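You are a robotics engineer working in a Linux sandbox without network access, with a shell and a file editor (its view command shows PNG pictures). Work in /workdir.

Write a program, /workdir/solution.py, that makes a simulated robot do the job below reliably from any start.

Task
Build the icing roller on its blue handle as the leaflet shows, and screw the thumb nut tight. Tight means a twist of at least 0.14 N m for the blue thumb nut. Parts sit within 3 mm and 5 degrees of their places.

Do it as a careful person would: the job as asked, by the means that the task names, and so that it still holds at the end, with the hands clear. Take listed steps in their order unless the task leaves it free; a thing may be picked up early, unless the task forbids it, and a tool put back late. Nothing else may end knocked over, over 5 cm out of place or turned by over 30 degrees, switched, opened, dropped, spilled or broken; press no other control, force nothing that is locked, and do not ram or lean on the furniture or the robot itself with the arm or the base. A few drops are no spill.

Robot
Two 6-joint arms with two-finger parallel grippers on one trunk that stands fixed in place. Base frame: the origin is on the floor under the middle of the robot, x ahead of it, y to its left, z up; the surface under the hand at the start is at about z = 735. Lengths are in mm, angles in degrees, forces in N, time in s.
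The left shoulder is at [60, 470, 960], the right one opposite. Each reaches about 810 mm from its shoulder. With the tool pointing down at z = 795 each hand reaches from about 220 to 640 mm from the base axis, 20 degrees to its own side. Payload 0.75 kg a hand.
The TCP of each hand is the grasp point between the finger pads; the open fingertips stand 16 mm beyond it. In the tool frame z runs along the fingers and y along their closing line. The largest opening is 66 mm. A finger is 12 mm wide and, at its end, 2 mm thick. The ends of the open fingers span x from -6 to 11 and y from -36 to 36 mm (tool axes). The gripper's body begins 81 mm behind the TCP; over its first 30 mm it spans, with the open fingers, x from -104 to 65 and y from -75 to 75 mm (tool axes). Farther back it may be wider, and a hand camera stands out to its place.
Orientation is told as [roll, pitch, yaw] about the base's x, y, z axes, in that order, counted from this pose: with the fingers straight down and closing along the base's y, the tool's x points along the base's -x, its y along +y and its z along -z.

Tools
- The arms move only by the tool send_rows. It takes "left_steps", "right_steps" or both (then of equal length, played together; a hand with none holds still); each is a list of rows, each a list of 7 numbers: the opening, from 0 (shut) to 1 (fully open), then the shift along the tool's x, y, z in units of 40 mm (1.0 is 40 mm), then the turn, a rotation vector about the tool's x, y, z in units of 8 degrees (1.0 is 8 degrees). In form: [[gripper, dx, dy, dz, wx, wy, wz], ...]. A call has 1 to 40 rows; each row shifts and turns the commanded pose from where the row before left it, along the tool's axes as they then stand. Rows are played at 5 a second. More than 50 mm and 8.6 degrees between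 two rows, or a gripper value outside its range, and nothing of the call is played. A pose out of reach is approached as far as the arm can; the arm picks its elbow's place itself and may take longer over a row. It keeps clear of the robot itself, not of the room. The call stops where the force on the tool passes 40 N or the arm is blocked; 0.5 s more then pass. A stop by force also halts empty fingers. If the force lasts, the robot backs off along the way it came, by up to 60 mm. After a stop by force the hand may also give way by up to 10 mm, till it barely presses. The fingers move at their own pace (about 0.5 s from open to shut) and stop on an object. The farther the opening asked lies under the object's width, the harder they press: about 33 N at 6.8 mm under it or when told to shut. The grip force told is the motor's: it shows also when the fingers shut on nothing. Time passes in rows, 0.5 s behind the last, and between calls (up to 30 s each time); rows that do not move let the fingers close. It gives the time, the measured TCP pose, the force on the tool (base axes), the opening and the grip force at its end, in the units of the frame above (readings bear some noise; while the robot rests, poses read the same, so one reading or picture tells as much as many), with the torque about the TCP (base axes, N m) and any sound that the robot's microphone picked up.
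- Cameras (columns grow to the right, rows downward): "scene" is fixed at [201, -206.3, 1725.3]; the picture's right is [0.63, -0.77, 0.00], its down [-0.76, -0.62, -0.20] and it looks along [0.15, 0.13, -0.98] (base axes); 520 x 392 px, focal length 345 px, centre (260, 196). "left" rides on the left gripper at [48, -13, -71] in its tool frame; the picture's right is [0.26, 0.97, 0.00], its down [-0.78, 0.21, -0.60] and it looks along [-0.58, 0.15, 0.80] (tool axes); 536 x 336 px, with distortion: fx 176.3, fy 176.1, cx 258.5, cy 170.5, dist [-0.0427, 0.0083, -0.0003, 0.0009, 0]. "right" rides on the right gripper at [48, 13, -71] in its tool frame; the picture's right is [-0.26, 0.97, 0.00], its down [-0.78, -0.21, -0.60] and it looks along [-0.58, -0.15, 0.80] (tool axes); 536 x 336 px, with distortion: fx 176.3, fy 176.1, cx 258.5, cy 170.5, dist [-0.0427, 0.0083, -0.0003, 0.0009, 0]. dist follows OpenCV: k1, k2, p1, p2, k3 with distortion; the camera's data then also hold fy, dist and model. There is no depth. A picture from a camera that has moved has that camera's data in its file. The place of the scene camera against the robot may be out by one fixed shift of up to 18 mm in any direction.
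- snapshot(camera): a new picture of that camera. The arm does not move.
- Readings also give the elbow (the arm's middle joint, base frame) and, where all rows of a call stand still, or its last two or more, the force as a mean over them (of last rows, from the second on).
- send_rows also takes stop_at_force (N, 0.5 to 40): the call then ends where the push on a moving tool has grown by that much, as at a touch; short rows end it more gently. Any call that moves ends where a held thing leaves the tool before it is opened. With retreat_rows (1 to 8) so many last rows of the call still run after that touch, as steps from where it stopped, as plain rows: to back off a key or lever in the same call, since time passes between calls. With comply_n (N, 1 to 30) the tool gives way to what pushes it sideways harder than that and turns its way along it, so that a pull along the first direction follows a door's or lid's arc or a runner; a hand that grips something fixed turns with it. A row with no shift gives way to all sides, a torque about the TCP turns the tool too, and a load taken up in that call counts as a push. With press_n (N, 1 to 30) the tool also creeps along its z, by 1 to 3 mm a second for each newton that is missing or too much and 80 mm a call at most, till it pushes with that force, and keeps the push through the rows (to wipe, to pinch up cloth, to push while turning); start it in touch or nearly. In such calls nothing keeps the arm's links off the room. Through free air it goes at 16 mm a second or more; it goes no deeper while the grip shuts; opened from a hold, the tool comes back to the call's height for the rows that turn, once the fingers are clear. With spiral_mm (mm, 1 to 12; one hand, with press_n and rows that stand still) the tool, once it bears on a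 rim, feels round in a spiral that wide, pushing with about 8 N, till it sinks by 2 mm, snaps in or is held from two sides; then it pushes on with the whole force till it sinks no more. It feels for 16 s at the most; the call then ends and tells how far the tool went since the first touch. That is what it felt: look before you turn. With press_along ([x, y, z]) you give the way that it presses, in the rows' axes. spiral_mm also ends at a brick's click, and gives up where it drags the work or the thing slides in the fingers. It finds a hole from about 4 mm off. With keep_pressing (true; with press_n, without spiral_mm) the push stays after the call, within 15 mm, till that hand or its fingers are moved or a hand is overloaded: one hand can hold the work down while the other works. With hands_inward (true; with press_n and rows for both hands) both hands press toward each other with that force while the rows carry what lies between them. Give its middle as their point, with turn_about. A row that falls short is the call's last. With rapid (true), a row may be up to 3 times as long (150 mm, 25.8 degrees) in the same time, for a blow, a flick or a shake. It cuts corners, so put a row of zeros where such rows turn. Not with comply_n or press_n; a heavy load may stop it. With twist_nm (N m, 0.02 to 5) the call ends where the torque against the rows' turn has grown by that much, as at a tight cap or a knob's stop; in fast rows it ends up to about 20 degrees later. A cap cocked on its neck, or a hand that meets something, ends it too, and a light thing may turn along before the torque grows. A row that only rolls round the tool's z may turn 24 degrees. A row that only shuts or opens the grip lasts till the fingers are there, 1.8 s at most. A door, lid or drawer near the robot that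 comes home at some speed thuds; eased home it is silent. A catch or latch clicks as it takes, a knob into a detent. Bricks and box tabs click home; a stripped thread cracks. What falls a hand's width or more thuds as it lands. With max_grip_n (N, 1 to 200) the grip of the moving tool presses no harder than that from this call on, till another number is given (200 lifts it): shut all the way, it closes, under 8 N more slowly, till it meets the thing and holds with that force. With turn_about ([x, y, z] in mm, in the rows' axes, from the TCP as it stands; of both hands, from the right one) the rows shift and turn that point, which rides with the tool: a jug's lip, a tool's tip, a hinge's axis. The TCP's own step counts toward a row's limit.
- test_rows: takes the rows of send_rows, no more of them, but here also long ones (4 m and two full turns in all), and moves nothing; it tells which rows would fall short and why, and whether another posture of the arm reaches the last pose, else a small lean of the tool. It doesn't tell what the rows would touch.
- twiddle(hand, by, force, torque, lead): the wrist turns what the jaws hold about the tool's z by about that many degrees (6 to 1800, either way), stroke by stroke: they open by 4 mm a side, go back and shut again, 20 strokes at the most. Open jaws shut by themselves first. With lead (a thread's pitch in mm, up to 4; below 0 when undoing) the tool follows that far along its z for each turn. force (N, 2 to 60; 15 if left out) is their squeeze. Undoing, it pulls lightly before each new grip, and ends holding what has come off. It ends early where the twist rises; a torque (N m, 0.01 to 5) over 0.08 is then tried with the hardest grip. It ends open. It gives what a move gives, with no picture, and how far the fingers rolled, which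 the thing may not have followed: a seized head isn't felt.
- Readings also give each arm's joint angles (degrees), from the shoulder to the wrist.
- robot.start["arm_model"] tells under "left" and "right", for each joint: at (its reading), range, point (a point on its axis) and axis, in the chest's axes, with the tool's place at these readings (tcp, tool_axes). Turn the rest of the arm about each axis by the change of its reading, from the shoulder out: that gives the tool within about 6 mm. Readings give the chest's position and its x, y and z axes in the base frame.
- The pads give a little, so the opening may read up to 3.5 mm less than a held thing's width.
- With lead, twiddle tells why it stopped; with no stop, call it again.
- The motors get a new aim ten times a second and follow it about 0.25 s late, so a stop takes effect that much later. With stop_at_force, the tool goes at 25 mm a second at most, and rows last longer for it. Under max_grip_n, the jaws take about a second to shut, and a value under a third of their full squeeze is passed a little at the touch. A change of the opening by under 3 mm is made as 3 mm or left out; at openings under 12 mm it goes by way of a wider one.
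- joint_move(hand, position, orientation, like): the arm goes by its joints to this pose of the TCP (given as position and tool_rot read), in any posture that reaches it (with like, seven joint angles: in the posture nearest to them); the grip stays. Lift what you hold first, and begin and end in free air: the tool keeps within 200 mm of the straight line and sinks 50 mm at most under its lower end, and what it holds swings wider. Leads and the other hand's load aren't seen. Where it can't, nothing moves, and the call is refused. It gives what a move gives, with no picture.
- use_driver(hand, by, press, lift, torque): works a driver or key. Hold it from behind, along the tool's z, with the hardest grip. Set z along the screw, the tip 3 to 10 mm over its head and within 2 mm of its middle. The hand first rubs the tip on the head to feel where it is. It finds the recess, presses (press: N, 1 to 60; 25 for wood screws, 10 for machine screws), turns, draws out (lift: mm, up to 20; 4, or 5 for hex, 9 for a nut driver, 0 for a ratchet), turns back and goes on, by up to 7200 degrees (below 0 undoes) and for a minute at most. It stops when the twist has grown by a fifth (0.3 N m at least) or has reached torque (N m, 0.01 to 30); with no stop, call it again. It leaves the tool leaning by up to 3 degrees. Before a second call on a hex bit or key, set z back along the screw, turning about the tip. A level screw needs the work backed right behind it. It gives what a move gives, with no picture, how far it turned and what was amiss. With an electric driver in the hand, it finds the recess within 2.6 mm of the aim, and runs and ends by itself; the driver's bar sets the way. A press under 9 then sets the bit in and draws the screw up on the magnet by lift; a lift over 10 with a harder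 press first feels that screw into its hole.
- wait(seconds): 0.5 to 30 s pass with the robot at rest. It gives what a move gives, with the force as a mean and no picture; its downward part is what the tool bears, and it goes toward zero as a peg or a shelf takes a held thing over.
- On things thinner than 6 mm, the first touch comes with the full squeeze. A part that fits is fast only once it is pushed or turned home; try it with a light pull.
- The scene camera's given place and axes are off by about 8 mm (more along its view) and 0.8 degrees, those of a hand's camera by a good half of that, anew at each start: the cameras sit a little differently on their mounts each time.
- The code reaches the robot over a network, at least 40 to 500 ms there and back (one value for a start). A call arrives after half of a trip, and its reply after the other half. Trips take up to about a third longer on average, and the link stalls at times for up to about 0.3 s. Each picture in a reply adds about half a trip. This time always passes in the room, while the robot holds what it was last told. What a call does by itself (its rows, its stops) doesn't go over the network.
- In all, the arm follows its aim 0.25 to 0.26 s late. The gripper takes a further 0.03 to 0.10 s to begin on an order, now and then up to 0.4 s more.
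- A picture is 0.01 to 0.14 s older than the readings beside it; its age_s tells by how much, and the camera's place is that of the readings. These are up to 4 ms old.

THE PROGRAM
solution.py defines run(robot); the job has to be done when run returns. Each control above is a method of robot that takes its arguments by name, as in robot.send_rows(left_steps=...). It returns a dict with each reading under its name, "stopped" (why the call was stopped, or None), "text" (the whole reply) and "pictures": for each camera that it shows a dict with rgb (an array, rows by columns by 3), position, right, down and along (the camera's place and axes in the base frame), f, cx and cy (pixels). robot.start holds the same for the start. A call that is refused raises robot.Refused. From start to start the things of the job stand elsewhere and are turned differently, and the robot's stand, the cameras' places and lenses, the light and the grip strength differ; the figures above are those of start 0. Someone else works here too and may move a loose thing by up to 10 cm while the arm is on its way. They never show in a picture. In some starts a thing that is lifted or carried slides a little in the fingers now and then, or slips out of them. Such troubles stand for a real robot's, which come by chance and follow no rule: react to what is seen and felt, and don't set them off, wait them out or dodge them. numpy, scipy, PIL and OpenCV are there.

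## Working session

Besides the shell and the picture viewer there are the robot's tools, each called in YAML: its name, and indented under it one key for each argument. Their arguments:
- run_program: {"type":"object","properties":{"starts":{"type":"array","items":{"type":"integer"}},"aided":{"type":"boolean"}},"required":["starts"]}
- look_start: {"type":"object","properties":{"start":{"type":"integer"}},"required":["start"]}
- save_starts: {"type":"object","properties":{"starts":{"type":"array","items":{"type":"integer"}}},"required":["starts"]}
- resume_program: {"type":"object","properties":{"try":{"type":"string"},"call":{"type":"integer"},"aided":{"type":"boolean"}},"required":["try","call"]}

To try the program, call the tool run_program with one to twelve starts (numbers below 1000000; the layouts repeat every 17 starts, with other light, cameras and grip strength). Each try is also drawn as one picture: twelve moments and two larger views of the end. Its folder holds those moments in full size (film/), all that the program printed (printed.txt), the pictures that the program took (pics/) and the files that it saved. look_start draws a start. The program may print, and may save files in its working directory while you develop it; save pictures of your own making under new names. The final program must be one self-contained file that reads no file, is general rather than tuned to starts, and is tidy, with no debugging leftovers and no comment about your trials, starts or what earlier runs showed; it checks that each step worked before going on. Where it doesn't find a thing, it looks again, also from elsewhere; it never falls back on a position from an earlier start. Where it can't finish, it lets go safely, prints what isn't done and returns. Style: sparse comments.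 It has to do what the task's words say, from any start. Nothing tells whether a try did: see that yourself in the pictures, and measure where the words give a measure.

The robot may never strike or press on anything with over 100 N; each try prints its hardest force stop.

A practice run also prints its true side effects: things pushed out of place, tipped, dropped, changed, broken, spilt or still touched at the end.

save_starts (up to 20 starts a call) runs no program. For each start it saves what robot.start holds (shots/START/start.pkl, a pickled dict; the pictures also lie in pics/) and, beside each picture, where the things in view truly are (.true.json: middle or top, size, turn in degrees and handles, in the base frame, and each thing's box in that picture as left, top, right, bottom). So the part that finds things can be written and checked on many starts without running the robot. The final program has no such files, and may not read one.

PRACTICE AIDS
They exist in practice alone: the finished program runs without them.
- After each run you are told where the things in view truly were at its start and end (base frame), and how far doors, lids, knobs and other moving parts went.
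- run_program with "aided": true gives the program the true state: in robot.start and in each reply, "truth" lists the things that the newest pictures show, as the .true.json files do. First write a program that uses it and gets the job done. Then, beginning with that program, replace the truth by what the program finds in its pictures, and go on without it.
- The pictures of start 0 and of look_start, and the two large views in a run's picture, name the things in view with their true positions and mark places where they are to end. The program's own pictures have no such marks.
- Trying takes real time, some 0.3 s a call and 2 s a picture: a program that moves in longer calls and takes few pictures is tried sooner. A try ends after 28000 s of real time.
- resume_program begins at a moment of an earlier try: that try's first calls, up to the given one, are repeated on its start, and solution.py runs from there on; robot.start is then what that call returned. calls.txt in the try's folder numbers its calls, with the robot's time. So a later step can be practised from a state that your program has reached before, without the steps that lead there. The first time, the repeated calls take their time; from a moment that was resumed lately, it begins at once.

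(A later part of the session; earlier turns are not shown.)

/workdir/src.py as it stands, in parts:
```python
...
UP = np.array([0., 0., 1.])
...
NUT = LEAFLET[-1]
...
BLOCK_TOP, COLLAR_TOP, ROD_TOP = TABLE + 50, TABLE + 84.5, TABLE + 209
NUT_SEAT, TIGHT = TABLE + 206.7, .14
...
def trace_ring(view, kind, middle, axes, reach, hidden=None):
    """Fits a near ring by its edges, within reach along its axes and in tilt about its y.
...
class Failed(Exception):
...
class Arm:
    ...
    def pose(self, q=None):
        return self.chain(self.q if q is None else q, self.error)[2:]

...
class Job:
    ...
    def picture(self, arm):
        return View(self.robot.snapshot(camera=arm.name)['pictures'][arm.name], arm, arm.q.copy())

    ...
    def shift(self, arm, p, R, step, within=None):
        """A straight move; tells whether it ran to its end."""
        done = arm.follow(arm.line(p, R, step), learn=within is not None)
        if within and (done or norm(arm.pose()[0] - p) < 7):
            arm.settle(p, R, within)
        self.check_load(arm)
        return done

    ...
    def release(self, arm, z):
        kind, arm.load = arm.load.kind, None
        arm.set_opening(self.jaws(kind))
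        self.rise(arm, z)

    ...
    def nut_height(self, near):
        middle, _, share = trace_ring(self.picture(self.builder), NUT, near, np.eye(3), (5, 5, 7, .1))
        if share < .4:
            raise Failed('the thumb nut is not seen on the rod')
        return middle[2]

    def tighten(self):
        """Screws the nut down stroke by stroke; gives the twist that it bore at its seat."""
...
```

```bash
cd /workdir && sed -n 820,1230p src.py
```

```text
            arm.finger_shifts += [] if shift is None else [shift]
        self.world.add(view)
        return view

    def look_scene(self):
        picture = self.robot.snapshot(camera='scene')['pictures']['scene']
        self.world.add(View(picture, self.scene, self.scene.reading(picture)))

    def park(self, arm):
        goal = arm.above(0, 240, 1060, 0)
        if abs(arm.q - goal).max() > 5:
            self.travel(arm, goal)

    def travel(self, arm, goal, skip=None):
        """Moves through free air by the shortest of some ways that keep clear of everything."""
        for other in self.arms:
            if other is not arm and abs(other.q[0]) > 10 and self.world.views:
                self.park(other)
        for _ in range(3):
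            ways = [self.detours(arm, end) for end in (arm.q, goal)]
            paths = [arm.sweep(*a, *b, goal) for a in ways[0] for b in ways[1]]
            best, least = None, np.inf
            for path in sorted(paths, key=len):
                if len(path) < least:
                    cost = len(path) + self.hazard(arm, path, skip)
                    best, least = (path, cost) if cost < least else (best, least)
            arrived = arm.follow(best)
            arm.renew_aim()
            self.check_load(arm)
            if arrived:
                return
        raise Failed('the %s arm is blocked on its way' % arm.name)

    def detours(self, arm, end):
        p = forward(end)[2]
        radius, z = norm(p[:2]), p[2] + arm.shoulder[2]
        spots = [(min(radius, 510), max(z, 1010)), (min(radius, 560), max(z, 900)), (300, max(z, 900)), (300, 1030)]
        vias = [arm.above(end[0], r, h, roll) for r, h in spots for roll in (end[5], end[5] / 3)]
        return [()] + [(q,) for q in vias if arm.reaches(q)]

    def hazard(self, arm, path, skip):
        path = np.vstack([arm.q, path])
        path = np.insert(path, range(1, len(path)), (path[1:] + path[:-1]) / 2, axis=0)
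        gap, dip = self.world.clearance(arm, path, skip, max(arm.opening, 66 * arm.grip))
        rows = np.arange(len(path))
        wanted = np.minimum(30, np.minimum(gap[0] - 2 + 3 * rows, gap[-1] - 2 + 3 * rows[::-1]))
        low = TABLE + 70 - arm.pose(path)[0][:, 2]
        return 3 * np.maximum(wanted - gap, 0).max() + .3 * dip.max() + np.maximum(low[1:-1], 0).max(initial=0)

    def check_load(self, arm):
        if arm.load and arm.opening < 2 * EDGES[arm.load.kind][0] - 9:
            kind, arm.load, self.last_seen = arm.load.kind, None, arm.pose()[0]
            raise Lost('the %s part is not in the hand' % kind)

    def shift(self, arm, p, R, step, within=None):
        """A straight move; tells whether it ran to its end."""
        done = arm.follow(arm.line(p, R, step), learn=within is not None)
        if within and (done or norm(arm.pose()[0] - p) < 7):
            arm.settle(p, R, within)
        self.check_load(arm)
        return done

    def rise(self, arm, z):
        for _ in range(3):
            p, R = arm.pose()
            if p[2] > z - 12 or self.shift(arm, np.r_[p[:2], z], R, 15):
                break
        arm.renew_aim()

    def survey(self, stations):
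        self.look_scene()
        for arm in self.arms[::-1]:
            for azimuth, radius, z, roll in stations:
                self.travel(arm, arm.above(-arm.side * azimuth, radius, z, -arm.side * roll))
                self.look(arm)

    def over_rod(self, roll, height=45.):
        arm = self.builder
        q = arm.joints(np.r_[self.world.rod.top[:2], ROD_TOP + height], DOWN)
        p, R = arm.pose(np.r_[q[:5], roll])
        self.travel(arm, arm.joints(p + 10 * R[:, 0], R))

    def find_rod(self):
        world = self.world
        for stations in STATIONS * 2:
            self.survey(stations)
            collar = world.find_handle()
            if collar is None or min(arm.known for arm in self.arms) < 3:
                continue
            rod = world.rod = Thing('collar', collar)
            world.things.append(rod)
            world.map_table()
            self.builder = min(self.arms, key=lambda arm: norm(arm.shoulder - collar))
            for roll in (-100, -35, 35, 100):
                self.over_rod(roll)
                view = self.look(self.builder)
                for reach in (10, 3):
                    middle, _, share = trace_ring(view, 'collar', rod.top - 1.5 * UP, np.eye(3), (reach, reach, 5, .1),
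                                                  world.rod_mask(view, COLLAR_TOP))
                    if share > .7:
                        rod.top = view.meet(middle, COLLAR_TOP - 1.5) + 1.5 * UP
                if share > .7:
                    rod.sights.append(Sight(view, 'collar', middle + 1.5 * UP, .2, .02))
                    world.adjust(6, 3)
            if len(rod.sights) >= 3:
                world.things = [t for t in world.things if t is rod or not all(map(world.is_handle, t.sights))]
                return world.map_table()
            world.things.remove(rod)
        raise Failed('the handle was not found')

    def search(self, kind):
        """Looks over the table for a part, beginning where one was last lost or missed."""
        self.look_scene()
        spots = np.mgrid[260:600:110., -440:441:110., 960:961].reshape(3, -1).T
        for spot in sorted(spots, key=lambda spot: norm(spot - self.last_seen)):
            for arm in sorted(self.arms, key=lambda arm: norm(arm.shoulder - spot) - 80 * (arm is self.builder)):
                poses = self.grasps(arm, spot, [0], [0], None, 66.)
                if poses:
                    arm.grip = 1.
                    self.travel(arm, arm.joints(*poses[0][1:3]))
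                    self.look(arm)
                    break
            if self.world.candidates(kind):
                return
        raise Failed('no %s part was found' % kind)

    def grasps(self, arm, middle, leans, heights, skip, opening, cants=(0,), held=None):
        """Tool poses round a part's middle, the best first, each as cost, place, axes and lean."""
        yaw, lean, cant = [a.ravel() for a in np.meshgrid(np.arange(0, 360, 10.), leans, cants)]
        R = spin(2, yaw) @ DOWN @ spin(0, cant) @ spin(1, lean)
        rise = 6 * abs(np.sin(np.radians(lean))) + opening / 2 * abs(np.sin(np.radians(cant)))
        p = middle - R @ [1.5, 0, 12] + np.outer(rise, UP) if held is None else middle - R @ held
        q = arm.joints(p + np.reshape(heights, (-1, 1, 1)) * UP, R[None])
        ok = np.flatnonzero(arm.reaches(q).all(0))
        if not len(ok):
            return []
        gap, dip = self.world.clearance(arm, q[:, ok], skip, opening)
        gap, dip = gap.min(0), dip.max(0)
        strain = np.maximum(24 - q[:, ok, 2].min(0), 0) + np.maximum(25 - q[:, ok, 4].min(0), 0)
        cost = abs(lean[ok]) + 4 * abs(cant[ok]) + 2.5 * np.maximum(22 - gap, 0) + .5 * dip + .05 * abs(q[0, ok, 5]) + strain
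        return [(c, p[i], R[i], lean[i]) for c, g, i in sorted(zip(cost, gap, ok)) if g > 3]

    @staticmethod
    def jaws(kind):
        return min(66., 2 * EDGES[kind][1] + 24)

    def plan_pick(self, part, kind):
        """The cheapest grasp by either arm; setting the part down again on the way counts against it."""
        plans = []
        for arm in self.arms:
            poses = self.grasps(arm, part.top - 8 * UP, np.arange(-40, 41, 4), [0, HOVER / 2, HOVER], part,
                                self.jaws(kind), (0, -4, 4))
            plans += [(cost + 45 * (not self.fits_rod(arm, kind, lean)), arm, p, R, lean) for cost, p, R, lean in poses]
        return min(plans, key=lambda plan: plan[0], default=None)

    def fits_rod(self, arm, kind, lean):
        return arm is self.builder and abs(lean) <= (3.5 if kind == NUT else 33)

    def fetch(self, kind):
        """Ends with the part in the builder's hand."""
        for _ in range(12):
            if not self.world.candidates(kind):
                self.search(kind)
            parts = self.world.candidates(kind)
            sure = [part for part in parts if part.weight() > min(1.5, .9 * parts[0].weight())]
            plans = [(self.plan_pick(part, kind), part) for part in sure[:LEAFLET[self.world.stacked:].count(kind)]]
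            plans = [(plan, part) for plan, part in plans if plan]
            if not plans:
                parts[0].gone, self.last_seen = True, parts[0].top
                continue
            # Of two like parts the more awkward goes first, while the stack is low.
            (_, arm, p, R, lean), part = max(plans, key=lambda entry: entry[0][0])
            if self.pick(arm, part, kind, p, R):
                if self.fits_rod(arm, kind, lean):
                    return
                self.put_down(arm)
        raise Failed('the %s part could not be picked up' % kind)

    @staticmethod
    def lying(view, kind, middle):
        """The middle of a part that lies flat near a place, or None."""
        found, _, share = trace_ring(view, kind, middle, np.eye(3), (8, 8, 5, .1))
        face = found + UP * EDGES[kind][2] / 2 + circle(.75 * EDGES[kind][0])
        right_size = abs(found[2] - middle[2]) < .06 * (view.p[2] - middle[2])
        if share > .5 and right_size and view.shows(view.masks[HUE.get(kind, kind)], face).mean() > .5:
            return view.meet(found, middle[2])
        return None

    def pick(self, arm, part, kind, p, R):
        planned = part.top - UP * EDGES[kind][2] / 2
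        self.last_seen, arm.grip = planned, self.jaws(kind) / 66
        self.travel(arm, arm.joints(p + HOVER * UP, R), part)
        view = self.look(arm)
        middle = self.lying(view, kind, part.top - UP * EDGES[kind][2] / 2)
        if middle is None or part.gone:
            part.gone = True
            return False
        p = p + middle - planned
        self.shift(arm, p, R, 12, 1.2)
        found = self.lying(self.picture(arm), kind, middle)
        if found is None or norm(found - arm.pose()[0] - middle + p) > 4:
            self.rise(arm, p[2] + HOVER)
            self.look(arm)
            return False
        arm.set_opening(0)
        part.gone = True
        p, R = arm.pose()
        arm.load = Load(kind, (found - p) @ R * [1, 0, 1], np.degrees(np.arctan2(R[2, 0], -R[2, 2])))
        self.check_load(arm)
        self.rise(arm, p[2] + HOVER)
        return True

    def put_down(self, arm):
        """Sets the load on a free spot where the builder can take it upright."""
        world, load = self.world, arm.load
        spots = np.mgrid[260:521:20., -300:301:20., 0:1].reshape(3, -1).T + UP * (TABLE + EDGES[load.kind][2] / 2)
        room = 5 * cv2.distanceTransform(world.bare.astype(np.uint8), cv2.DIST_L2, 5)[world.cell(spots)]
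        for x, y, radius, top in world.cylinders():
            room = np.minimum(room, norm(spots[:, :2] - [x, y], axis=1) - radius - .25 * (top - TABLE))
        plans = []
        for i in np.argsort(-np.minimum(room, 60) + .05 * norm(spots - [340, 0, TABLE], axis=1))[:60]:
            here = self.grasps(arm, spots[i], [load.lean], [3, HOVER], None, self.jaws(load.kind), held=load.middle)
            again = self.grasps(self.builder, spots[i], [0], [0, HOVER], None, self.jaws(load.kind))
            if here and again and room[i] > 25:
                plans.append((here[0][0] + again[0][0] - min(room[i], 60), spots[i], here[0][2]))
        if not plans:
            raise Failed('there is no free spot for the %s part' % load.kind)
        _, spot, R = min(plans, key=lambda plan: plan[0])
        self.travel(arm, arm.joints(spot - R @ load.middle + HOVER * UP, R))
        lean = load.lean
        load.measure(self.picture(arm), arm)
        R = R @ spin(1, np.clip(load.lean - lean, -10, 10))
        p = spot - R @ load.middle + .5 * UP
        self.shift(arm, p, R, 10, 1.2)
        self.release(arm, p[2] + HOVER)
        self.last_seen = spot
        self.look(arm)

    def release(self, arm, z):
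        kind, arm.load = arm.load.kind, None
        arm.set_opening(self.jaws(kind))
        self.rise(arm, z)

    def line_up(self, offset, roll=None):
        """Brings the load just over the rod's tip; gives the pose at which it would touch."""
        arm, world = self.builder, self.world
        load = arm.load
        middle = np.r_[world.rod.top[:2] + offset, ROD_TOP + EDGES[load.kind][2] / 2]
        depth = min(85, ROD_TOP - world.stack_top)
        poses = self.grasps(arm, middle, [load.lean], [25, -depth], world.rod, arm.opening, held=load.middle)
        if not poses:
            return None
        _, p, R, lean = poses[0] if roll is None else min(poses, key=lambda pose: abs(arm.joints(*pose[1:3])[5] - roll))
        if norm(arm.pose()[0] - p) > 15:
            self.travel(arm, arm.joints(p + 22 * UP, R))
        for _ in range(4):
            before = load.middle
            seen = load.measure(self.picture(arm), arm)
            if not seen or abs(load.lean) > (4 if load.kind == NUT else 42) or not 3 < load.middle[2] < 21:
                return None
            R, lean = R @ spin(1, load.lean - lean), load.lean
            p = middle - R @ load.middle
            if norm(load.middle - before) < 1 and norm(arm.pose()[0] - p - 5 * UP) < 3:
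                break
            self.shift(arm, p + 5 * UP, R, 7, .7)
        return p, R

    def thread(self):
        """Lowers the held ring over the rod and lets it slide onto the stack."""
        arm = self.builder
        deepest = min(85, ROD_TOP - self.world.stack_top - 1)
        for offset in OFFSETS:
            pose = self.line_up(offset)
            if pose is None:
                break
            p, R = pose
            for depth in [d for d in (1, 3.5, 6, 9, 14, 20, 26, 50) if d < deepest - 2] + [deepest]:
                done = self.shift(arm, p - depth * UP, R, 3 if depth < 30 else 6)
                sunk = p[2] - arm.pose()[0][2]
                if not done or depth - sunk > 4.5:
                    break
            if sunk > min(deepest - 6, 30):
                return self.release(arm, ROD_TOP + 40)
            self.shift(arm, p + 6 * UP, R, 5)
            arm.renew_aim()
        self.rise(arm, ROD_TOP + 50)
        self.put_down(arm)

    def start_nut(self):
        """Sets the nut on the rod's tip and gives it a first turn; it is let go only if it has sunk."""
        arm = self.builder
        for offset in OFFSETS:
            pose = self.line_up(offset, -STROKE / 2)
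            if pose is None:
                break
            (p, R), start = pose, arm.q[5]
            for depth in (0, 2.5, 4.5):
                self.shift(arm, p - depth * UP, R, 3)
            turned = arm.roll(STROKE / 2 - start, 8, twist_nm=.2)
            here, axes = arm.pose()
            self.shift(arm, np.r_[here[:2], p[2] - 5.5], axes, 3)
            arm.load.measure(self.picture(arm), arm)
            here, axes = arm.pose()
            if turned and (here + axes @ arm.load.middle)[2] < ROD_TOP + EDGES[NUT][2] / 2 - 2.2:
                return self.release(arm, ROD_TOP + 45)
            arm.roll(start - 10 - arm.q[5], 8)
            self.shift(arm, p + 7 * UP, R, 4)
            arm.renew_aim()
        self.rise(arm, ROD_TOP + 50)
        self.put_down(arm)

    def nut_height(self, near):
        middle, _, share = trace_ring(self.picture(self.builder), NUT, near, np.eye(3), (5, 5, 7, .1))
        if share < .4:
            raise Failed('the thumb nut is not seen on the rod')
        return middle[2]

    def tighten(self):
        """Screws the nut down stroke by stroke; gives the twist that it bore at its seat."""
        arm = self.builder
        self.over_rod(-STROKE / 2)
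        middle = np.r_[self.world.rod.top[:2], NUT_SEAT + 6]
        for _ in range(16):
            middle[2] = self.nut_height(middle)
            q = arm.joints(middle + 13 * UP, DOWN)
            self.shift(arm, *arm.pose(np.r_[q[:5], -STROKE / 2]), 8, .9)
            arm.set_opening(0, max_grip_n=30)
            if not 24 < arm.opening < 34:
                raise Failed('the thumb nut is not between the fingers')
            twist = 0.
            if not arm.roll(STROKE, 10 if middle[2] > NUT_SEAT + 2.8 else 4, twist_nm=.2):
                for _ in range(min(20, int(JOINT_HIGH[5] - arm.q[5]))):
                    arm.roll(1, 2)
                    twist = arm.twist
                    if twist > 2 * TIGHT:
                        break
            arm.set_opening(48)
            if twist > 2 * TIGHT and self.nut_height(middle) < NUT_SEAT + 3:
                self.rise(arm, ROD_TOP + 60)
                return twist
            arm.roll(-STROKE / 2 - arm.q[5], 22)
        raise Failed('the thumb nut is not tight')

    def on_stack(self, kind):
        """Whether the top of the stack shows this part."""
        arm, world = self.builder, self.world
        arm.grip = 1.
        self.over_rod(-STROKE / 2 if kind == NUT else np.clip(arm.q[5], -100, 100))
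        view = self.look(arm)
        top = world.stack_top + 16
        face = np.r_[world.rod.top[:2], top] + circle(.78 * EDGES[kind][0])
        shown = view.shows(world.rod_mask(view, top), face) < .5
        return view.shows(view.masks[HUE.get(kind, kind)], face)[shown].mean() > .7

    def let_go(self):
        for arm in self.arms:
            arm.load = None
            if arm.grip == 0:
                arm.set_opening(max(54, arm.opening + 16))
            self.rise(arm, ROD_TOP + 45 if self.world.at_rod(arm.pose()[0]) else TABLE + HOVER + 20)

    def mount(self, kind):
        for _ in range(6):
            try:
                self.fetch(kind)
                self.start_nut() if kind == NUT else self.thread()
            except Lost as trouble:
                print('Starting this part again:', trouble)
                self.let_go()
            if self.on_stack(kind):
                return
        raise Failed('the %s part could not be put on the rod' % kind)

    def build(self):
        for arm in self.arms:
            self.park(arm)
        self.find_rod()
        for kind in LEAFLET:
            self.mount(kind)
            self.world.stacked += 1
        twist = self.tighten()
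        print('The roller is built; the thumb nut bore %.2f N m.' % twist)

    def clear_hands(self):
        for arm in self.arms:
            if arm.load:
                try:
                    self.rise(arm, ROD_TOP + 50 if self.world.at_rod(arm.pose()[0]) else TABLE + HOVER)
                    self.put_down(arm)
                except (Failed, Lost) as trouble:
                    print(trouble)
        self.let_go()
        for arm in self.arms:
            self.park(arm)


def run(robot):
    job = Job(robot)
    try:
        job.build()
    except (Failed, robot.Refused) as trouble:
        left = ['%s part not mounted' % kind for kind in LEAFLET[job.world.stacked:]] + ['thumb nut not tightened']
        print('Not done (%s): %s.' % (trouble, ', '.join(left)))
    try:
        job.clear_hands()
    except (Failed, robot.Refused) as trouble:
        print('The hands could not be drawn clear:', trouble)
```

```bash
cd /workdir && cat runs/013_start10/trace.txt; python dev/calls.py 013_start10 90 125; cat dev/calls.py
```

```text
  30 t  64 find_rod right [ 490.8 -152.7  819.5] res [0.1 1.2 0.8 1. ] parts whi8 whi7 bla7 bla9 pur4 pin6 blu6 tea0 tea5 ora6 pin0
  38 t  80 pick white right [369.5  85.1] True held [ 2.7 -0.  12.5] lean -16.2 op 48.2
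  42 t  87 line_up (0, 0) held [ 2.2  0.  12.4] lean -16.2 op 48.2 [ 0.1 -0.3  5.2] true off [-1. -1.  5.]
  55 t 107 on_stack white True
  62 t 119 pick pink right [547.3 -74.6] True held [ 1.6 -0.  14.6] lean -12.2 op 43.4
  68 t 127 line_up (0, 0) held [ 1.1 -0.1 15.7] lean -12.2 op 43.4 [ 0.1 -0.7  4.4] true off [-1. -1.  5.]
  81 t 147 on_stack pink True
  87 t 160 pick black right [ 407.7 -108.8] True held [ 2.4 -0.  11.8] lean 4.0 op 24.6
  96 t 174 line_up (0, 0) held [ 2.1  0.2 11.1] lean 4.0 op 24.6 [ 0.5 -0.9  3.6] true off [ 0. -1.  3.]
  99 t 177 line_up (0, 0) held [ 2.1  0.2 11.1] lean 4.0 op 24.6 [ 0.3 -0.9  5.3] true off [ 0. -1.  5.]
 103 t 183 line_up (2, 0) held [ 2.1  0.2 11.2] lean 4.0 op 24.6 [0.4 1.4 6.3] true off [2. 1. 6.]
 116 t 204 on_stack black True
 126 t 221 pick teal right [ 614.9 -376.3] True held [ 1.5 -0.  12.4] lean -0.0 op 42.0
 135 t 234 line_up (0, 0) held [ 0.7  0.4 12.1] lean 0.0 op 41.7 [ 0.2 -0.1  5.3] true off [0. 0. 6.]
 148 t 254 on_stack teal True
 155 t 268 pick black right [338.9 -25.1] True held [ 1.1  0.  12.5] lean 0.1 op 24.4
 162 t 278 line_up (0, 0) held [ 0.6  0.2 12.2] lean 0.1 op 24.4 [-0.2 -0.6  4.7] true off [-1. -1.  5.]
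 175 t 298 on_stack black True
 186 t 316 pick purple right [ 363.7 -368.3] True held [ 2.  -0.  13.3] lean -0.4 op 42.6
 193 t 326 line_up (0, 0) held [ 2.2  0.3 13.7] lean -0.4 op 42.3 [ 0.3 -0.5  4.9] true off [ 0. -1.  5.]
 205 t 343 on_stack purple True
 214 t 359 pick white right [ 446.  -449.9] True held [ 2.1 -0.  12.2] lean -0.0 op 48.2
 223 t 372 line_up (0, 0) held [ 1.5  0.1 12.6] lean 0.1 op 47.9 [-0.3 -1.3  5.1] true off [-1. -1.  5.]
 234 t 387 on_stack white True
 240 t 402 pick blue right [ 530.1 -212.6] True held [ 1.  -0.  14.5] lean -0.0 op 30.0
 250 t 421 line_up (0, 0) held [ 0.8  0.2 13.7] lean -0.0 op 30.0 [ 0.7 -0.4  7.5] true off [0. 0. 8.]
 261 t 449 on_stack blue True
 263 t 451 find_nut [  1.1   0.3 949.2] tq -0.01 q6 -146
 270 t 468 find_nut [  0.6  -0.4 948.9] tq -0.04 q6 -145
 276 t 483 find_nut [  0.9  -0.3 947.8] tq 0.00 q6 -145
 284 t 500 find_nut [  0.3   0.1 946.2] tq -0.03 q6 -145
 294 t 520 find_nut [  0.4  -0.4 945.7] tq -0.04 q6 -145
 305 t 541 find_nut [  0.3  -0.4 944.6] tq -0.07 q6 -145
 312 t 558 find_nut [  0.2  -0.1 943.1] tq -0.05 q6 -145
 320 t 584 find_nut [  0.2  -0.1 942.5] tq -0.02 q6 -145
 333 t 602 find_nut [ -0.1   0.3 941.6] tq 0.01 q6 -98
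The roller is built; the thumb nut bore 0.30 N m.
90 send r 5 t167 [494.1, -153.0, 963.9] [8.9, 5.7, -0.5] op 24.6 tq -0.05 
91 send r 3 t169 [492.9, -153.2, 965.6] [-11.0, -6.3, -8.0] op 24.6 tq 0.0 
92 send r 3 t170 [493.8, -152.3, 965.3] [8.1, 6.9, 0.0] op 24.6 tq -0.08 
93 send r 3 t171 [492.7, -153.8, 970.6] [18.8, 14.0, 6.4] op 24.6 tq 0.0 
94 send r 3 t172 [492.6, -154.1, 970.5] [-17.4, -11.2, -8.2] op 24.6 tq -0.06 
95 send r 3 t174 [493.5, -154.1, 967.1] [14.6, 9.5, 2.2] op 24.6 tq 0.02 
96 snap right
97 send r 4 t176 [493.1, -154.0, 967.1] [-8.9, -5.4, -4.2] op 24.6 tq 0.0 
98 send r 3 t177 [493.5, -153.7, 968.8] [4.8, 1.9, -0.6] op 24.6 tq 0.0 
99 snap right
100 send r 6 t180 [493.7, -152.4, 963.6] [12.7, 7.9, 3.5] op 24.6 tq 0.05 
101 send r 4 t181 [494.6, -152.5, 967.3] [-22.5, -14.5, -8.5] op 24.6 tq 0.02 
102 send r 3 t183 [495.4, -151.9, 969.9] [4.4, 3.7, 0.0] op 24.6 tq -0.02 
103 snap right
104 send r 6 t185 [495.0, -152.9, 964.9] [-12.6, -7.5, -7.3] op 24.4 tq -0.03 
105 send r 4 t187 [495.4, -152.4, 961.9] [5.3, 3.6, 0.2] op 24.4 tq -0.06 
106 send r 4 t188 [494.6, -153.0, 958.8] [-8.1, -5.6, -4.9] op 24.4 tq -0.01 
107 send r 4 t190 [494.5, -152.7, 953.4] [-11.7, -8.4, -7.5] op 24.4 tq 0.0 
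108 send r 4 t191 [494.9, -152.8, 945.7] [12.6, 8.1, 0.3] op 24.4 tq 0.0 
109 send r 3 t192 [495.4, -152.5, 944.2] [15.4, 8.6, 3.3] op 24.4 tq 0.0 
110 send r 5 t194 [495.9, -151.6, 941.4] [-5.4, -3.7, -2.3] op 24.4 tq 0.01 
111 send r 7 t196 [495.4, -152.4, 912.4] [16.6, 10.7, 1.6] op 24.4 tq 0.06 
112 send r 8 t198 [494.7, -153.0, 878.3] [13.8, 9.0, 0.5] op 24.4 tq 0.01 
113 send r 1 t200 [494.9, -153.5, 878.3] [11.8, 8.2, -0.8] op 49.6 tq -0.01 
114 send r 10 t202 [495.5, -155.3, 988.0] [-17.1, -11.2, -8.7] op 49.6 tq -0.02 
115 send r 3 t204 [481.0, -149.6, 991.7] [19.5, 12.9, 7.4] op 65.5 tq 0.08 
116 snap right
117 send r 16 t209 [616.2, -375.0, 815.3] [6.4, -0.2, -1.0] op 65.5 tq 0.03 
118 snap right
119 send r 8 t212 [614.3, -373.9, 754.9] [-19.0, -3.2, -0.8] op 65.5 tq -0.03 
120 send r 3 t213 [617.2, -374.8, 754.5] [6.6, 0.8, -1.3] op 65.5 tq 0.02 
121 send r 3 t214 [617.0, -374.7, 754.2] [20.4, 3.3, -2.7] op 65.5 tq 0.01 
122 send r 3 t215 [615.8, -374.4, 752.8] [18.5, 3.4, -3.0] op 65.5 tq 0.01 
123 send r 3 t217 [615.1, -374.6, 754.2] [5.8, 0.8, -1.5] op 65.5 tq 0.01 
124 snap right
125 send r 1 t218 [615.6, -374.3, 755.0] [-18.0, -2.9, 0.5] op 42.0 tq 0.02 
import pickle,sys,numpy as np
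L=pickle.load(open('/workdir/runs/%s/log.pkl'%sys.argv[1],'rb'))
for i in range(int(sys.argv[2]),min(len(L),int(sys.argv[3])+1)):
    n,k,r=L[i]
    if n=='snapshot': print(i,'snap',k['camera']); continue
    h=k.get('hand') or ('left' if 'left_steps' in k else 'right')
    print(i,n[:4],h[0],len(k.get(h+'_steps',[])),'t%.0f'%r['t'],r[h+'_position'],r[h+'_ft_force'],'op',r[h+'_opening'],'tq',r[h+'_wrist_torque'][2],(r['stopped'] or '')[:90])
```

```bash
cd /workdir && cat runs/013_start3/trace.txt; python dev/calls.py 013_start3 168 200
```

```text
  30 t  74 find_rod right [ 440.6 -147.5  819.5] res [0.7 0.4 0.9 0.2] parts whi9 whi7 bla4 bla6 pur6 pin7 blu8 tea1 tea6 ora6
  39 t  94 pick white right [297.  -77.3] True held [ 2.1 -0.  13.3] lean -0.1 op 47.6
  48 t 108 line_up (0, 0) held [ 2.2  0.3 12.7] lean -0.0 op 47.6 [ 0.8 -0.4  5.2] true off [2. 0. 5.]
  61 t 131 on_stack white True
  72 t 151 pick pink right [594.8 -59.6] True held [ 1.   0.  14.3] lean -27.9 op 42.8
  81 t 165 line_up (0, 0) held [ 0.5  0.  14.1] lean -27.8 op 42.8 [-0.5 -0.3  4.6] true off [-1. -1.  5.]
  94 t 189 on_stack pink True
 104 t 208 pick black right [530.3 -53.1] True held [ 1.1  0.  14.1] lean -16.0 op 25.0
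 119 t 229 line_up (0, 0) held [ 0.9 -0.  14.4] lean -15.9 op 25.0 [ 0.4 -0.1  5.4] true off [0. 0. 6.]
 132 t 252 on_stack black True
 139 t 267 pick teal right [ 552.8 -200.2] True held [ 2.8 -0.  12.7] lean -0.2 op 43.0
 145 t 276 line_up (0, 0) held [ 2.4  0.2 12.7] lean -0.2 op 43.0 [-0.1  0.2  4.1] true off [0. 0. 4.]
 158 t 300 on_stack teal True
 166 t 318 pick black right [259.8  53.9] True held [ 0.9 -0.  13.4] lean -0.1 op 25.0
 175 t 332 line_up (0, 0) held [ 0.9  0.  13. ] lean -0.1 op 25.0 [-0.8  0.   4.5] true off [-1.  0.  5.]
 190 t 355 line_up (0, 0) held [ 0.9  0.1 13. ] lean -0.1 op 25.0 [ 0.1 -0.7  6. ] true off [1. 0. 6.]
 203 t 377 on_stack black True
 214 t 397 pick purple right [445.7  18.1] True held [ 1.8 -0.  12.3] lean -12.2 op 43.0
 222 t 410 line_up (0, 0) held [ 1.8  0.1 12.1] lean -11.1 op 43.0 [0.  0.4 4.8] true off [0. 0. 5.]
 234 t 430 on_stack purple True
 240 t 443 pick white right [ 404.6 -336. ] True held [ 1.8  0.  12.8] lean 0.2 op 47.8
 245 t 452 line_up (0, 0) held [ 1.7  0.2 13.2] lean 0.3 op 47.8 [-0.2 -0.3  5.1] true off [0. 0. 5.]
 256 t 470 on_stack white True
 265 t 488 pick blue right [384.  -36.4] True held [ 1.1  0.  13.1] lean 0.1 op 30.0
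 270 t 499 line_up (0, 0) held [ 0.8  0.1 12.6] lean 0.1 op 30.0 [-0.1  0.1  4.3] true off [0. 0. 4.]
 281 t 529 on_stack blue True
 283 t 532 find_nut [ -0.   -0.3 948.9] tq -0.06 q6 -146
 289 t 549 find_nut [  0.9  -0.7 949.6] tq -0.04 q6 -144
 295 t 566 find_nut [  1.2  -0.5 948.5] tq 0.02 q6 -144
 303 t 586 find_nut [  1.5   0.  947.6] tq -0.02 q6 -145
 310 t 603 find_nut [  1.3  -0.6 946.1] tq -0.03 q6 -145
 317 t 621 find_nut [  1.8  -0.4 946.3] tq -0.04 q6 -144
 324 t 638 find_nut [  2.   -0.6 945.5] tq -0.01 q6 -145
 348 t 676 find_nut [ -1.8  -0.7 943.6] tq -0.03 q6 17
The roller is built; the thumb nut bore 0.33 N m.
168 snap right
169 send r 5 t325 [442.3, -152.0, 968.5] [2.2, 1.1, 0.7] op 25.0 tq 0.01 
170 send r 3 t326 [443.4, -148.6, 969.7] [10.8, 8.9, 3.8] op 25.0 tq 0.03 
171 send r 3 t328 [440.8, -150.4, 966.9] [-2.6, -1.7, -4.3] op 25.0 tq -0.02 
172 send r 3 t329 [441.8, -150.2, 967.2] [8.4, 7.7, 1.7] op 25.0 tq 0.02 
173 send r 3 t330 [441.4, -150.1, 967.4] [6.8, 4.8, -0.5] op 25.0 tq 0.02 
174 send r 3 t332 [441.4, -150.4, 967.7] [11.5, 8.7, 1.9] op 25.0 tq 0.0 
175 snap right
176 send r 4 t334 [439.9, -152.3, 959.3] [-6.8, -5.2, -6.6] op 25.0 tq -0.02 
177 send r 3 t336 [442.1, -151.2, 961.7] [-8.7, -6.8, -6.1] op 25.0 tq -0.02 
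178 send r 4 t338 [440.9, -152.1, 959.0] [-10.8, -9.1, -6.9] op 25.0 tq 0.01 
179 send r 4 t339 [442.7, -150.3, 954.3] [6.0, 4.6, 0.4] op 25.0 tq 0.04 
180 send r 4 t341 [441.8, -150.7, 950.1] [-2.1, -1.6, -2.5] op 25.0 tq 0.03 
181 send r 5 t343 [441.7, -150.6, 948.5] [-12.8, -10.9, -5.4] op 25.0 tq 0.0 
182 send r 7 t345 [442.1, -149.7, 972.5] [-11.5, -10.1, -7.5] op 25.0 tq 0.01 
183 snap right
184 send r 3 t347 [442.8, -149.7, 970.1] [-1.2, -2.1, -2.3] op 25.0 tq 0.01 
185 send r 3 t349 [440.9, -150.9, 967.2] [-3.2, -2.8, -4.6] op 25.0 tq 0.01 
186 send r 3 t350 [441.2, -151.0, 969.3] [4.0, 3.6, -0.4] op 25.0 tq 0.03 
187 send r 3 t352 [442.2, -149.5, 969.4] [1.3, 0.6, -2.2] op 25.0 tq 0.03 
188 send r 3 t353 [442.1, -150.3, 969.4] [-7.3, -6.4, -5.3] op 25.0 tq -0.08 
189 send r 3 t355 [442.3, -151.1, 969.2] [-8.1, -6.6, -6.3] op 25.0 tq 0.01 
190 snap right
191 send r 5 t358 [440.9, -150.9, 961.6] [-6.2, -4.2, -5.4] op 25.0 tq -0.01 
192 send r 3 t359 [442.2, -151.0, 960.1] [11.8, 10.8, 4.5] op 25.0 tq -0.05 
193 send r 3 t360 [441.8, -150.8, 958.6] [11.9, 10.3, 3.5] op 25.0 tq -0.02 
194 send r 4 t362 [440.2, -151.0, 953.3] [-6.3, -6.9, -6.1] op 25.0 tq 0.06 
195 send r 4 t364 [440.6, -150.1, 950.4] [-2.0, -1.5, -2.6] op 25.0 tq -0.05 
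196 send r 5 t366 [441.8, -150.1, 943.8] [-5.0, -3.8, -5.2] op 25.0 tq 0.01 
197 send r 5 t368 [440.6, -150.9, 935.9] [2.0, 1.2, -0.4] op 25.0 tq 0.01 
198 send r 6 t370 [440.8, -151.7, 913.9] [-9.6, -8.2, -4.7] op 25.0 tq -0.04 
199 send r 4 t371 [442.2, -150.3, 904.3] [-9.2, -7.8, -5.2] op 25.0 tq 0.04 
200 send r 1 t373 [442.5, -150.1, 904.7] [3.3, 3.7, 2.3] op 50.1 tq -0.01 
```

```bash
cd /workdir && python - <<'E'
s=open('src.py').read()
old=s[s.index("            p, R = pose\n            for depth in [d for d in (1, 3.5"):s.index("            self.shift(arm, p + 6 * UP, R, 5)")]
new='''            (p, R), behind = pose, 0.
            for depth in [d for d in (1, 3.5, 6, 9, 14, 20, 26, 50) if d < deepest - 2] + [deepest]:
                done = self.shift(arm, p - depth * UP, R, 3 if depth < 30 else 6)
                sunk = p[2] - arm.pose()[0][2]
                if not done or depth - sunk > (5 if behind > 4 else 9):
                    break
                behind = depth - sunk
            if sunk > min(deepest - 7, 30):
                return self.release(arm, ROD_TOP + 40)
'''
s=s.replace(old,new)
old=s[s.index("    def nut_height(self, near):"):s.index("    def tighten(self):")]
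new='''    def nut_height(self, near):
        """By the nut's size in the picture, and by where the line of sight to it meets the rod."""
        view = self.picture(self.builder)
        middle, _, share = trace_ring(view, NUT, near, np.eye(3), (5, 5, 7, .1))
        if share < .4:
            raise Failed('the thumb nut is not seen on the rod')
        ray = middle - view.p
        crossing = view.p + ray * ((near - view.p)[:2] @ ray[:2]) / (ray[:2] @ ray[:2])
        return (middle[2] + 2 * crossing[2]) / 3

'''
s=s.replace(old,new)
s=s.replace("NUT_SEAT + 2.8 else 4","NUT_SEAT + 3.2 else 4").replace("< NUT_SEAT + 3:","< NUT_SEAT + 3.5:")
open('src.py','w').write(s)
E
cat src.py dev/tail.py > solution.py
```

```text
(no output)
```

run_program:
  starts: [6,12,1,2,4,5]
  aided: true

```text
start 6: the program ran to its end; ended at 757 s after 347 calls; force stops 0; side effects: none; picture: runs/014_start6/film.png
truly, at the start (base frame, mm): white guide ring middle [351.0, -277.0, 743.0], turned -167.0 degrees; pink pearl ring middle [502.0, 29.0, 743.0], turned -127.0 degrees; black spacer middle [272.0, 90.0, 743.0], turned -119.0 degrees; teal zigzag ring middle [291.0, -391.0, 743.0], turned 30.0 degrees; black spacer middle [293.0, -57.0, 743.0], turned 2.0 degrees; purple wave ring middle [275.0, -253.0, 743.0], turned -3.0 degrees; white guide ring middle [485.0, -76.0, 743.0], turned 145.0 degrees; blue thumb nut middle [390.0, -348.0, 743.0], turned -131.0 degrees; nozzle cover middle [320.0, 207.0, 751.0], turned -90.0 degrees; nozzle cover middle [385.0, 207.0, 751.0], turned -90.0 degrees; roller handle middle [390.0, -150.0, 842.0], turned -90.0 degrees; nozzle cover middle [450.0, 207.0, 751.0], turned -90.0 degrees; orange ribbed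 ring middle [470.0, -270.0, 743.0], turned -90.0 degrees; yellow screw ring middle [370.0, 273.0, 743.0], turned -90.0 degrees; teal screw ring middle [300.0, 273.0, 743.0], turned -90.0 degrees; pink screw ring middle [440.0, 273.0, 743.0], turned -90.0 degrees
truly, at the end (base frame, mm): white guide ring middle [390.0, -150.0, 828.0], turned -142.0 degrees; pink pearl ring middle [390.0, -150.0, 844.0], turned -139.0 degrees; black spacer middle [390.0, -150.0, 860.0], turned -153.0 degrees; teal zigzag ring middle [390.0, -150.0, 876.0], turned 44.0 degrees; black spacer middle [390.0, -150.0, 892.0], turned -24.0 degrees; purple wave ring middle [390.0, -150.0, 907.0], turned 12.0 degrees; white guide ring middle [390.0, -150.0, 923.0], turned 110.0 degrees; blue thumb nut middle [390.0, -150.0, 942.0], turned -15.0 degrees; bottle caddy middle [390.0, 485.0, 756.0], turned -90.0 degrees; piping nozzle middle [320.0, 340.0, 752.0], turned -90.0 degrees; piping nozzle middle [385.0, 340.0, 752.0], turned -90.0 degrees; piping nozzle middle [450.0, 340.0, 752.0], turned -90.0 degrees; teal screw ring middle [300.0, 273.0, 743.0], turned -90.0 degrees; yellow screw ring middle [370.0, 273.0, 743.0], turned -90.0 degrees; pink screw ring middle [440.0, 273.0, 743.0], turned -90.0 degrees; nozzle cover middle [320.0, 207.0, 751.0], turned -90.0 degrees
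The roller is built; the thumb nut bore 0.30 N m. | cpu 65 s

start 12: the program ran to its end; ended at 589 s after 305 calls; force stops 0; side effects: none; picture: runs/014_start12/film.png
truly, at the start (base frame, mm): white guide ring middle [336.0, -402.0, 743.0], turned -141.0 degrees; pink pearl ring middle [229.0, -18.0, 743.0], turned 8.0 degrees; black spacer middle [423.0, -75.0, 743.0], turned 139.0 degrees; teal zigzag ring middle [458.0, -374.0, 743.0], turned -79.0 degrees; black spacer middle [314.0, -143.0, 743.0], turned 26.0 degrees; purple wave ring middle [382.0, -240.0, 743.0], turned 45.0 degrees; white guide ring middle [461.0, 22.0, 743.0], turned 145.0 degrees; blue thumb nut middle [302.0, -17.0, 743.0], turned -29.0 degrees; roller handle middle [390.0, -150.0, 842.0], turned -90.0 degrees; nozzle cover middle [320.0, 207.0, 751.0], turned -90.0 degrees; nozzle cover middle [385.0, 207.0, 751.0], turned -90.0 degrees; nozzle cover middle [450.0, 207.0, 751.0], turned -90.0 degrees; yellow screw ring middle [370.0, 273.0, 743.0], turned -90.0 degrees; teal screw ring middle [300.0, 273.0, 743.0], turned -90.0 degrees; pink screw ring middle [440.0, 273.0, 743.0], turned -90.0 degrees; orange ribbed ring middle [470.0, -270.0, 743.0], turned -90.0 degrees
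truly, at the end (base frame, mm): white guide ring middle [390.0, -150.0, 923.0], turned -117.0 degrees; pink pearl ring middle [390.0, -150.0, 844.0], turned -128.0 degrees; black spacer middle [390.0, -150.0, 892.0], turned 134.0 degrees; teal zigzag ring middle [390.0, -150.0, 876.0], turned -54.0 degrees; black spacer middle [390.0, -150.0, 860.0], turned 62.0 degrees; purple wave ring middle [390.0, -150.0, 907.0], turned -160.0 degrees; white guide ring middle [390.0, -150.0, 828.0], turned 130.0 degrees; blue thumb nut middle [390.0, -150.0, 942.0], turned 105.0 degrees; piping nozzle middle [385.0, 340.0, 752.0], turned -90.0 degrees; piping nozzle middle [450.0, 340.0, 752.0], turned -90.0 degrees; teal screw ring middle [300.0, 273.0, 743.0], turned -90.0 degrees; yellow screw ring middle [370.0, 273.0, 743.0], turned -90.0 degrees; pink screw ring middle [440.0, 273.0, 743.0], turned -90.0 degrees; nozzle cover middle [320.0, 207.0, 751.0], turned -90.0 degrees; orange ribbed ring middle [470.0, -270.0, 743.0], turned -90.0 degrees; nozzle cover middle [385.0, 207.0, 751.0], turned -90.0 degrees
The roller is built; the thumb nut bore 0.30 N m. | cpu 47 s

start 1: the program ran to its end; ended at 627 s after 344 calls; force stops 0; side effects: none; picture: runs/014_start1/film.png
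truly, at the start (base frame, mm): white guide ring middle [306.0, -230.0, 743.0], turned 2.0 degrees; pink pearl ring middle [548.0, -116.0, 743.0], turned -170.0 degrees; black spacer middle [364.0, -254.0, 743.0], turned 90.0 degrees; teal zigzag ring middle [289.0, -459.0, 743.0], turned 52.0 degrees; black spacer middle [539.0, -198.0, 743.0], turned 120.0 degrees; purple wave ring middle [472.0, -62.0, 743.0], turned 43.0 degrees; white guide ring middle [536.0, 113.0, 743.0], turned -115.0 degrees; blue thumb nut middle [379.0, -374.0, 743.0], turned 97.0 degrees; nozzle cover middle [385.0, 207.0, 751.0], turned -90.0 degrees; nozzle cover middle [320.0, 207.0, 751.0], turned -90.0 degrees; roller handle middle [390.0, -150.0, 842.0], turned -90.0 degrees; nozzle cover middle [450.0, 207.0, 751.0], turned -90.0 degrees; yellow screw ring middle [370.0, 273.0, 743.0], turned -90.0 degrees; teal screw ring middle [300.0, 273.0, 743.0], turned -90.0 degrees; pink screw ring middle [440.0, 273.0, 743.0], turned -90.0 degrees; piping nozzle middle [385.0, 340.0, 752.0], turned -90.0 degrees
truly, at the end (base frame, mm): white guide ring middle [390.0, -150.0, 828.0], turned 33.0 degrees; pink pearl ring middle [390.0, -150.0, 844.0], turned -165.0 degrees; black spacer middle [390.0, -150.0, 860.0], turned 105.0 degrees; teal zigzag ring middle [390.0, -150.0, 876.0], turned 85.0 degrees; black spacer middle [390.0, -150.0, 892.0], turned 135.0 degrees; purple wave ring middle [390.0, -150.0, 907.0], turned 78.0 degrees; white guide ring middle [390.0, -150.0, 923.0], turned -162.0 degrees; blue thumb nut middle [390.0, -150.0, 942.0], turned -95.0 degrees; orange ribbed ring middle [470.0, -270.0, 743.0], turned -90.0 degrees; nozzle cover middle [385.0, 207.0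, 751.0], turned -90.0 degrees; roller handle middle [390.0, -150.0, 842.0], turned -91.0 degrees; nozzle cover middle [450.0, 207.0, 751.0], turned -90.0 degrees
The roller is built; the thumb nut bore 0.36 N m. | cpu 56 s

start 2: the program ran to its end; ended at 683 s after 338 calls; force stops 0; side effects: none; picture: runs/014_start2/film.png
truly, at the start (base frame, mm): white guide ring middle [495.0, -157.0, 743.0], turned 160.0 degrees; pink pearl ring middle [463.0, 86.0, 743.0], turned -53.0 degrees; black spacer middle [521.0, -21.0, 743.0], turned 172.0 degrees; teal zigzag ring middle [462.0, -344.0, 743.0], turned -116.0 degrees; black spacer middle [325.0, -235.0, 743.0], turned 106.0 degrees; purple wave ring middle [261.0, -216.0, 743.0], turned -125.0 degrees; white guide ring middle [289.0, 127.0, 743.0], turned -20.0 degrees; blue thumb nut middle [460.0, -406.0, 743.0], turned -173.0 degrees; roller handle middle [390.0, -150.0, 842.0], turned -90.0 degrees; nozzle cover middle [320.0, 207.0, 751.0], turned -90.0 degrees; nozzle cover middle [385.0, 207.0, 751.0], turned -90.0 degrees; nozzle cover middle [450.0, 207.0, 751.0], turned -90.0 degrees; yellow screw ring middle [370.0, 273.0, 743.0], turned -90.0 degrees; teal screw ring middle [300.0, 273.0, 743.0], turned -90.0 degrees; pink screw ring middle [440.0, 273.0, 743.0], turned -90.0 degrees; piping nozzle middle [320.0, 340.0, 752.0], turned -90.0 degrees
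truly, at the end (base frame, mm): white guide ring middle [390.0, -150.0, 923.0], turned -146.0 degrees; pink pearl ring middle [390.0, -150.0, 844.0], turned -90.0 degrees; black spacer middle [390.0, -150.0, 860.0], turned -152.0 degrees; teal zigzag ring middle [390.0, -150.0, 876.0], turned -132.0 degrees; black spacer middle [390.0, -150.0, 892.0], turned 131.0 degrees; purple wave ring middle [390.0, -150.0, 907.0], turned -79.0 degrees; white guide ring middle [390.0, -150.0, 828.0], turned -56.0 degrees; blue thumb nut middle [390.0, -150.0, 942.0], turned -9.0 degrees; teal screw ring middle [300.0, 273.0, 743.0], turned -90.0 degrees; yellow screw ring middle [370.0, 273.0, 743.0], turned -90.0 degrees; pink screw ring middle [440.0, 273.0, 743.0], turned -90.0 degrees; nozzle cover middle [320.0, 207.0, 751.0], turned -90.0 degrees; orange ribbed ring middle [470.0, -270.0, 743.0], turned -90.0 degrees; nozzle cover middle [385.0, 207.0, 751.0], turned -90.0 degrees; roller handle middle [390.0, -150.0, 842.0], turned -92.0 degrees; nozzle cover middle [450.0, 207.0, 751.0], turned -90.0 degrees
The roller is built; the thumb nut bore 0.43 N m. | cpu 67 s

start 4: the program ran to its end; ended at 179 s after 104 calls; force stops 3, the hardest at 40 N; side effects: none; picture: runs/014_start4/film.png
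truly, at the start (base frame, mm): white guide ring middle [550.0, 25.0, 743.0], turned -110.0 degrees; pink pearl ring middle [498.0, 231.0, 743.0], turned 23.0 degrees; black spacer middle [593.0, -60.0, 743.0], turned 130.0 degrees; teal zigzag ring middle [290.0, 197.0, 743.0], turned 180.0 degrees; black spacer middle [332.0, 351.0, 743.0], turned -166.0 degrees; purple wave ring middle [399.0, -54.0, 743.0], turned 168.0 degrees; white guide ring middle [236.0, 40.0, 743.0], turned -60.0 degrees; blue thumb nut middle [452.0, 99.0, 743.0], turned 142.0 degrees; roller handle middle [382.0, 170.0, 842.0], turned -45.0 degrees; orange ribbed ring middle [523.0, 141.0, 743.0], turned -45.0 degrees
truly, at the end (base frame, mm): white guide ring middle [382.0, 170.0, 828.0], turned -90.0 degrees; pink pearl ring middle [382.0, 170.0, 844.0], turned 2.0 degrees; black spacer middle [593.0, -60.0, 743.0], turned 130.0 degrees; teal zigzag ring middle [290.0, 197.0, 743.0], turned 180.0 degrees; black spacer middle [332.0, 351.0, 743.0], turned -166.0 degrees; purple wave ring middle [399.0, -54.0, 743.0], turned 168.0 degrees; white guide ring middle [236.0, 40.0, 743.0], turned -60.0 degrees; blue thumb nut middle [452.0, 99.0, 743.0], turned 142.0 degrees; roller handle middle [382.0, 170.0, 842.0], turned -45.0 degrees
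Not done (the right arm is blocked on its way): black part not mounted, teal part not mounted, black part not mounted, purple part not mounted, white part not mounted, blue part not mounted, thumb nut not tightened. | cpu 30 s

start 5: the program ran to its end; ended at 165 s after 70 calls; force stops 0; side effects: none; picture: runs/014_start5/film.png
truly, at the start (base frame, mm): white guide ring middle [324.0, -10.0, 743.0], turned 1.0 degrees; pink pearl ring middle [555.0, 92.0, 743.0], turned -110.0 degrees; black spacer middle [590.0, -161.0, 743.0], turned 10.0 degrees; teal zigzag ring middle [397.0, -309.0, 743.0], turned -84.0 degrees; black spacer middle [415.0, -80.0, 743.0], turned 100.0 degrees; purple wave ring middle [517.0, -50.0, 743.0], turned 132.0 degrees; white guide ring middle [406.0, 15.0, 743.0], turned -67.0 degrees; blue thumb nut middle [348.0, -125.0, 743.0], turned 121.0 degrees; nozzle cover middle [420.0, 207.0, 751.0], turned -90.0 degrees; nozzle cover middle [485.0, 207.0, 751.0], turned -90.0 degrees; roller handle middle [490.0, -150.0, 842.0], turned -90.0 degrees; teal screw ring middle [400.0, 273.0, 743.0], turned -90.0 degrees; yellow screw ring middle [470.0, 273.0, 743.0], turned -90.0 degrees; nozzle cover middle [550.0, 207.0, 751.0], turned -90.0 degrees; piping nozzle middle [420.0, 340.0, 752.0], turned -90.0 degrees; pink screw ring middle [540.0, 273.0, 743.0], turned -90.0 degrees
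truly, at the end (base frame, mm): white guide ring middle [324.0, -10.0, 743.0], turned 1.0 degrees; pink pearl ring middle [553.0, 93.0, 743.0], turned -117.0 degrees; black spacer middle [590.0, -161.0, 743.0], turned 10.0 degrees; teal zigzag ring middle [397.0, -309.0, 743.0], turned -84.0 degrees; black spacer middle [415.0, -80.0, 743.0], turned 100.0 degrees; purple wave ring middle [517.0, -50.0, 743.0], turned 132.0 degrees; white guide ring middle [490.0, -150.0, 828.0], turned -73.0 degrees; blue thumb nut middle [348.0, -125.0, 743.0], turned 121.0 degrees; piping nozzle middle [420.0, 340.0, 752.0], turned -90.0 degrees; bottle caddy middle [490.0, 485.0, 756.0], turned -90.0 degrees; piping nozzle middle [485.0, 340.0, 752.0], turned -90.0 degrees; teal screw ring middle [400.0, 273.0, 743.0], turned -90.0 degrees; yellow screw ring middle [470.0, 273.0, 743.0], turned -90.0 degrees; piping nozzle middle [550.0, 340.0, 752.0], turned -90.0 degrees; nozzle cover middle [420.0, 207.0, 751.0], turned -90.0 degrees; pink screw ring middle [540.0, 273.0, 743.0], turned -90.0 degrees
there is no free spot for the pink part | cpu 26 s
```

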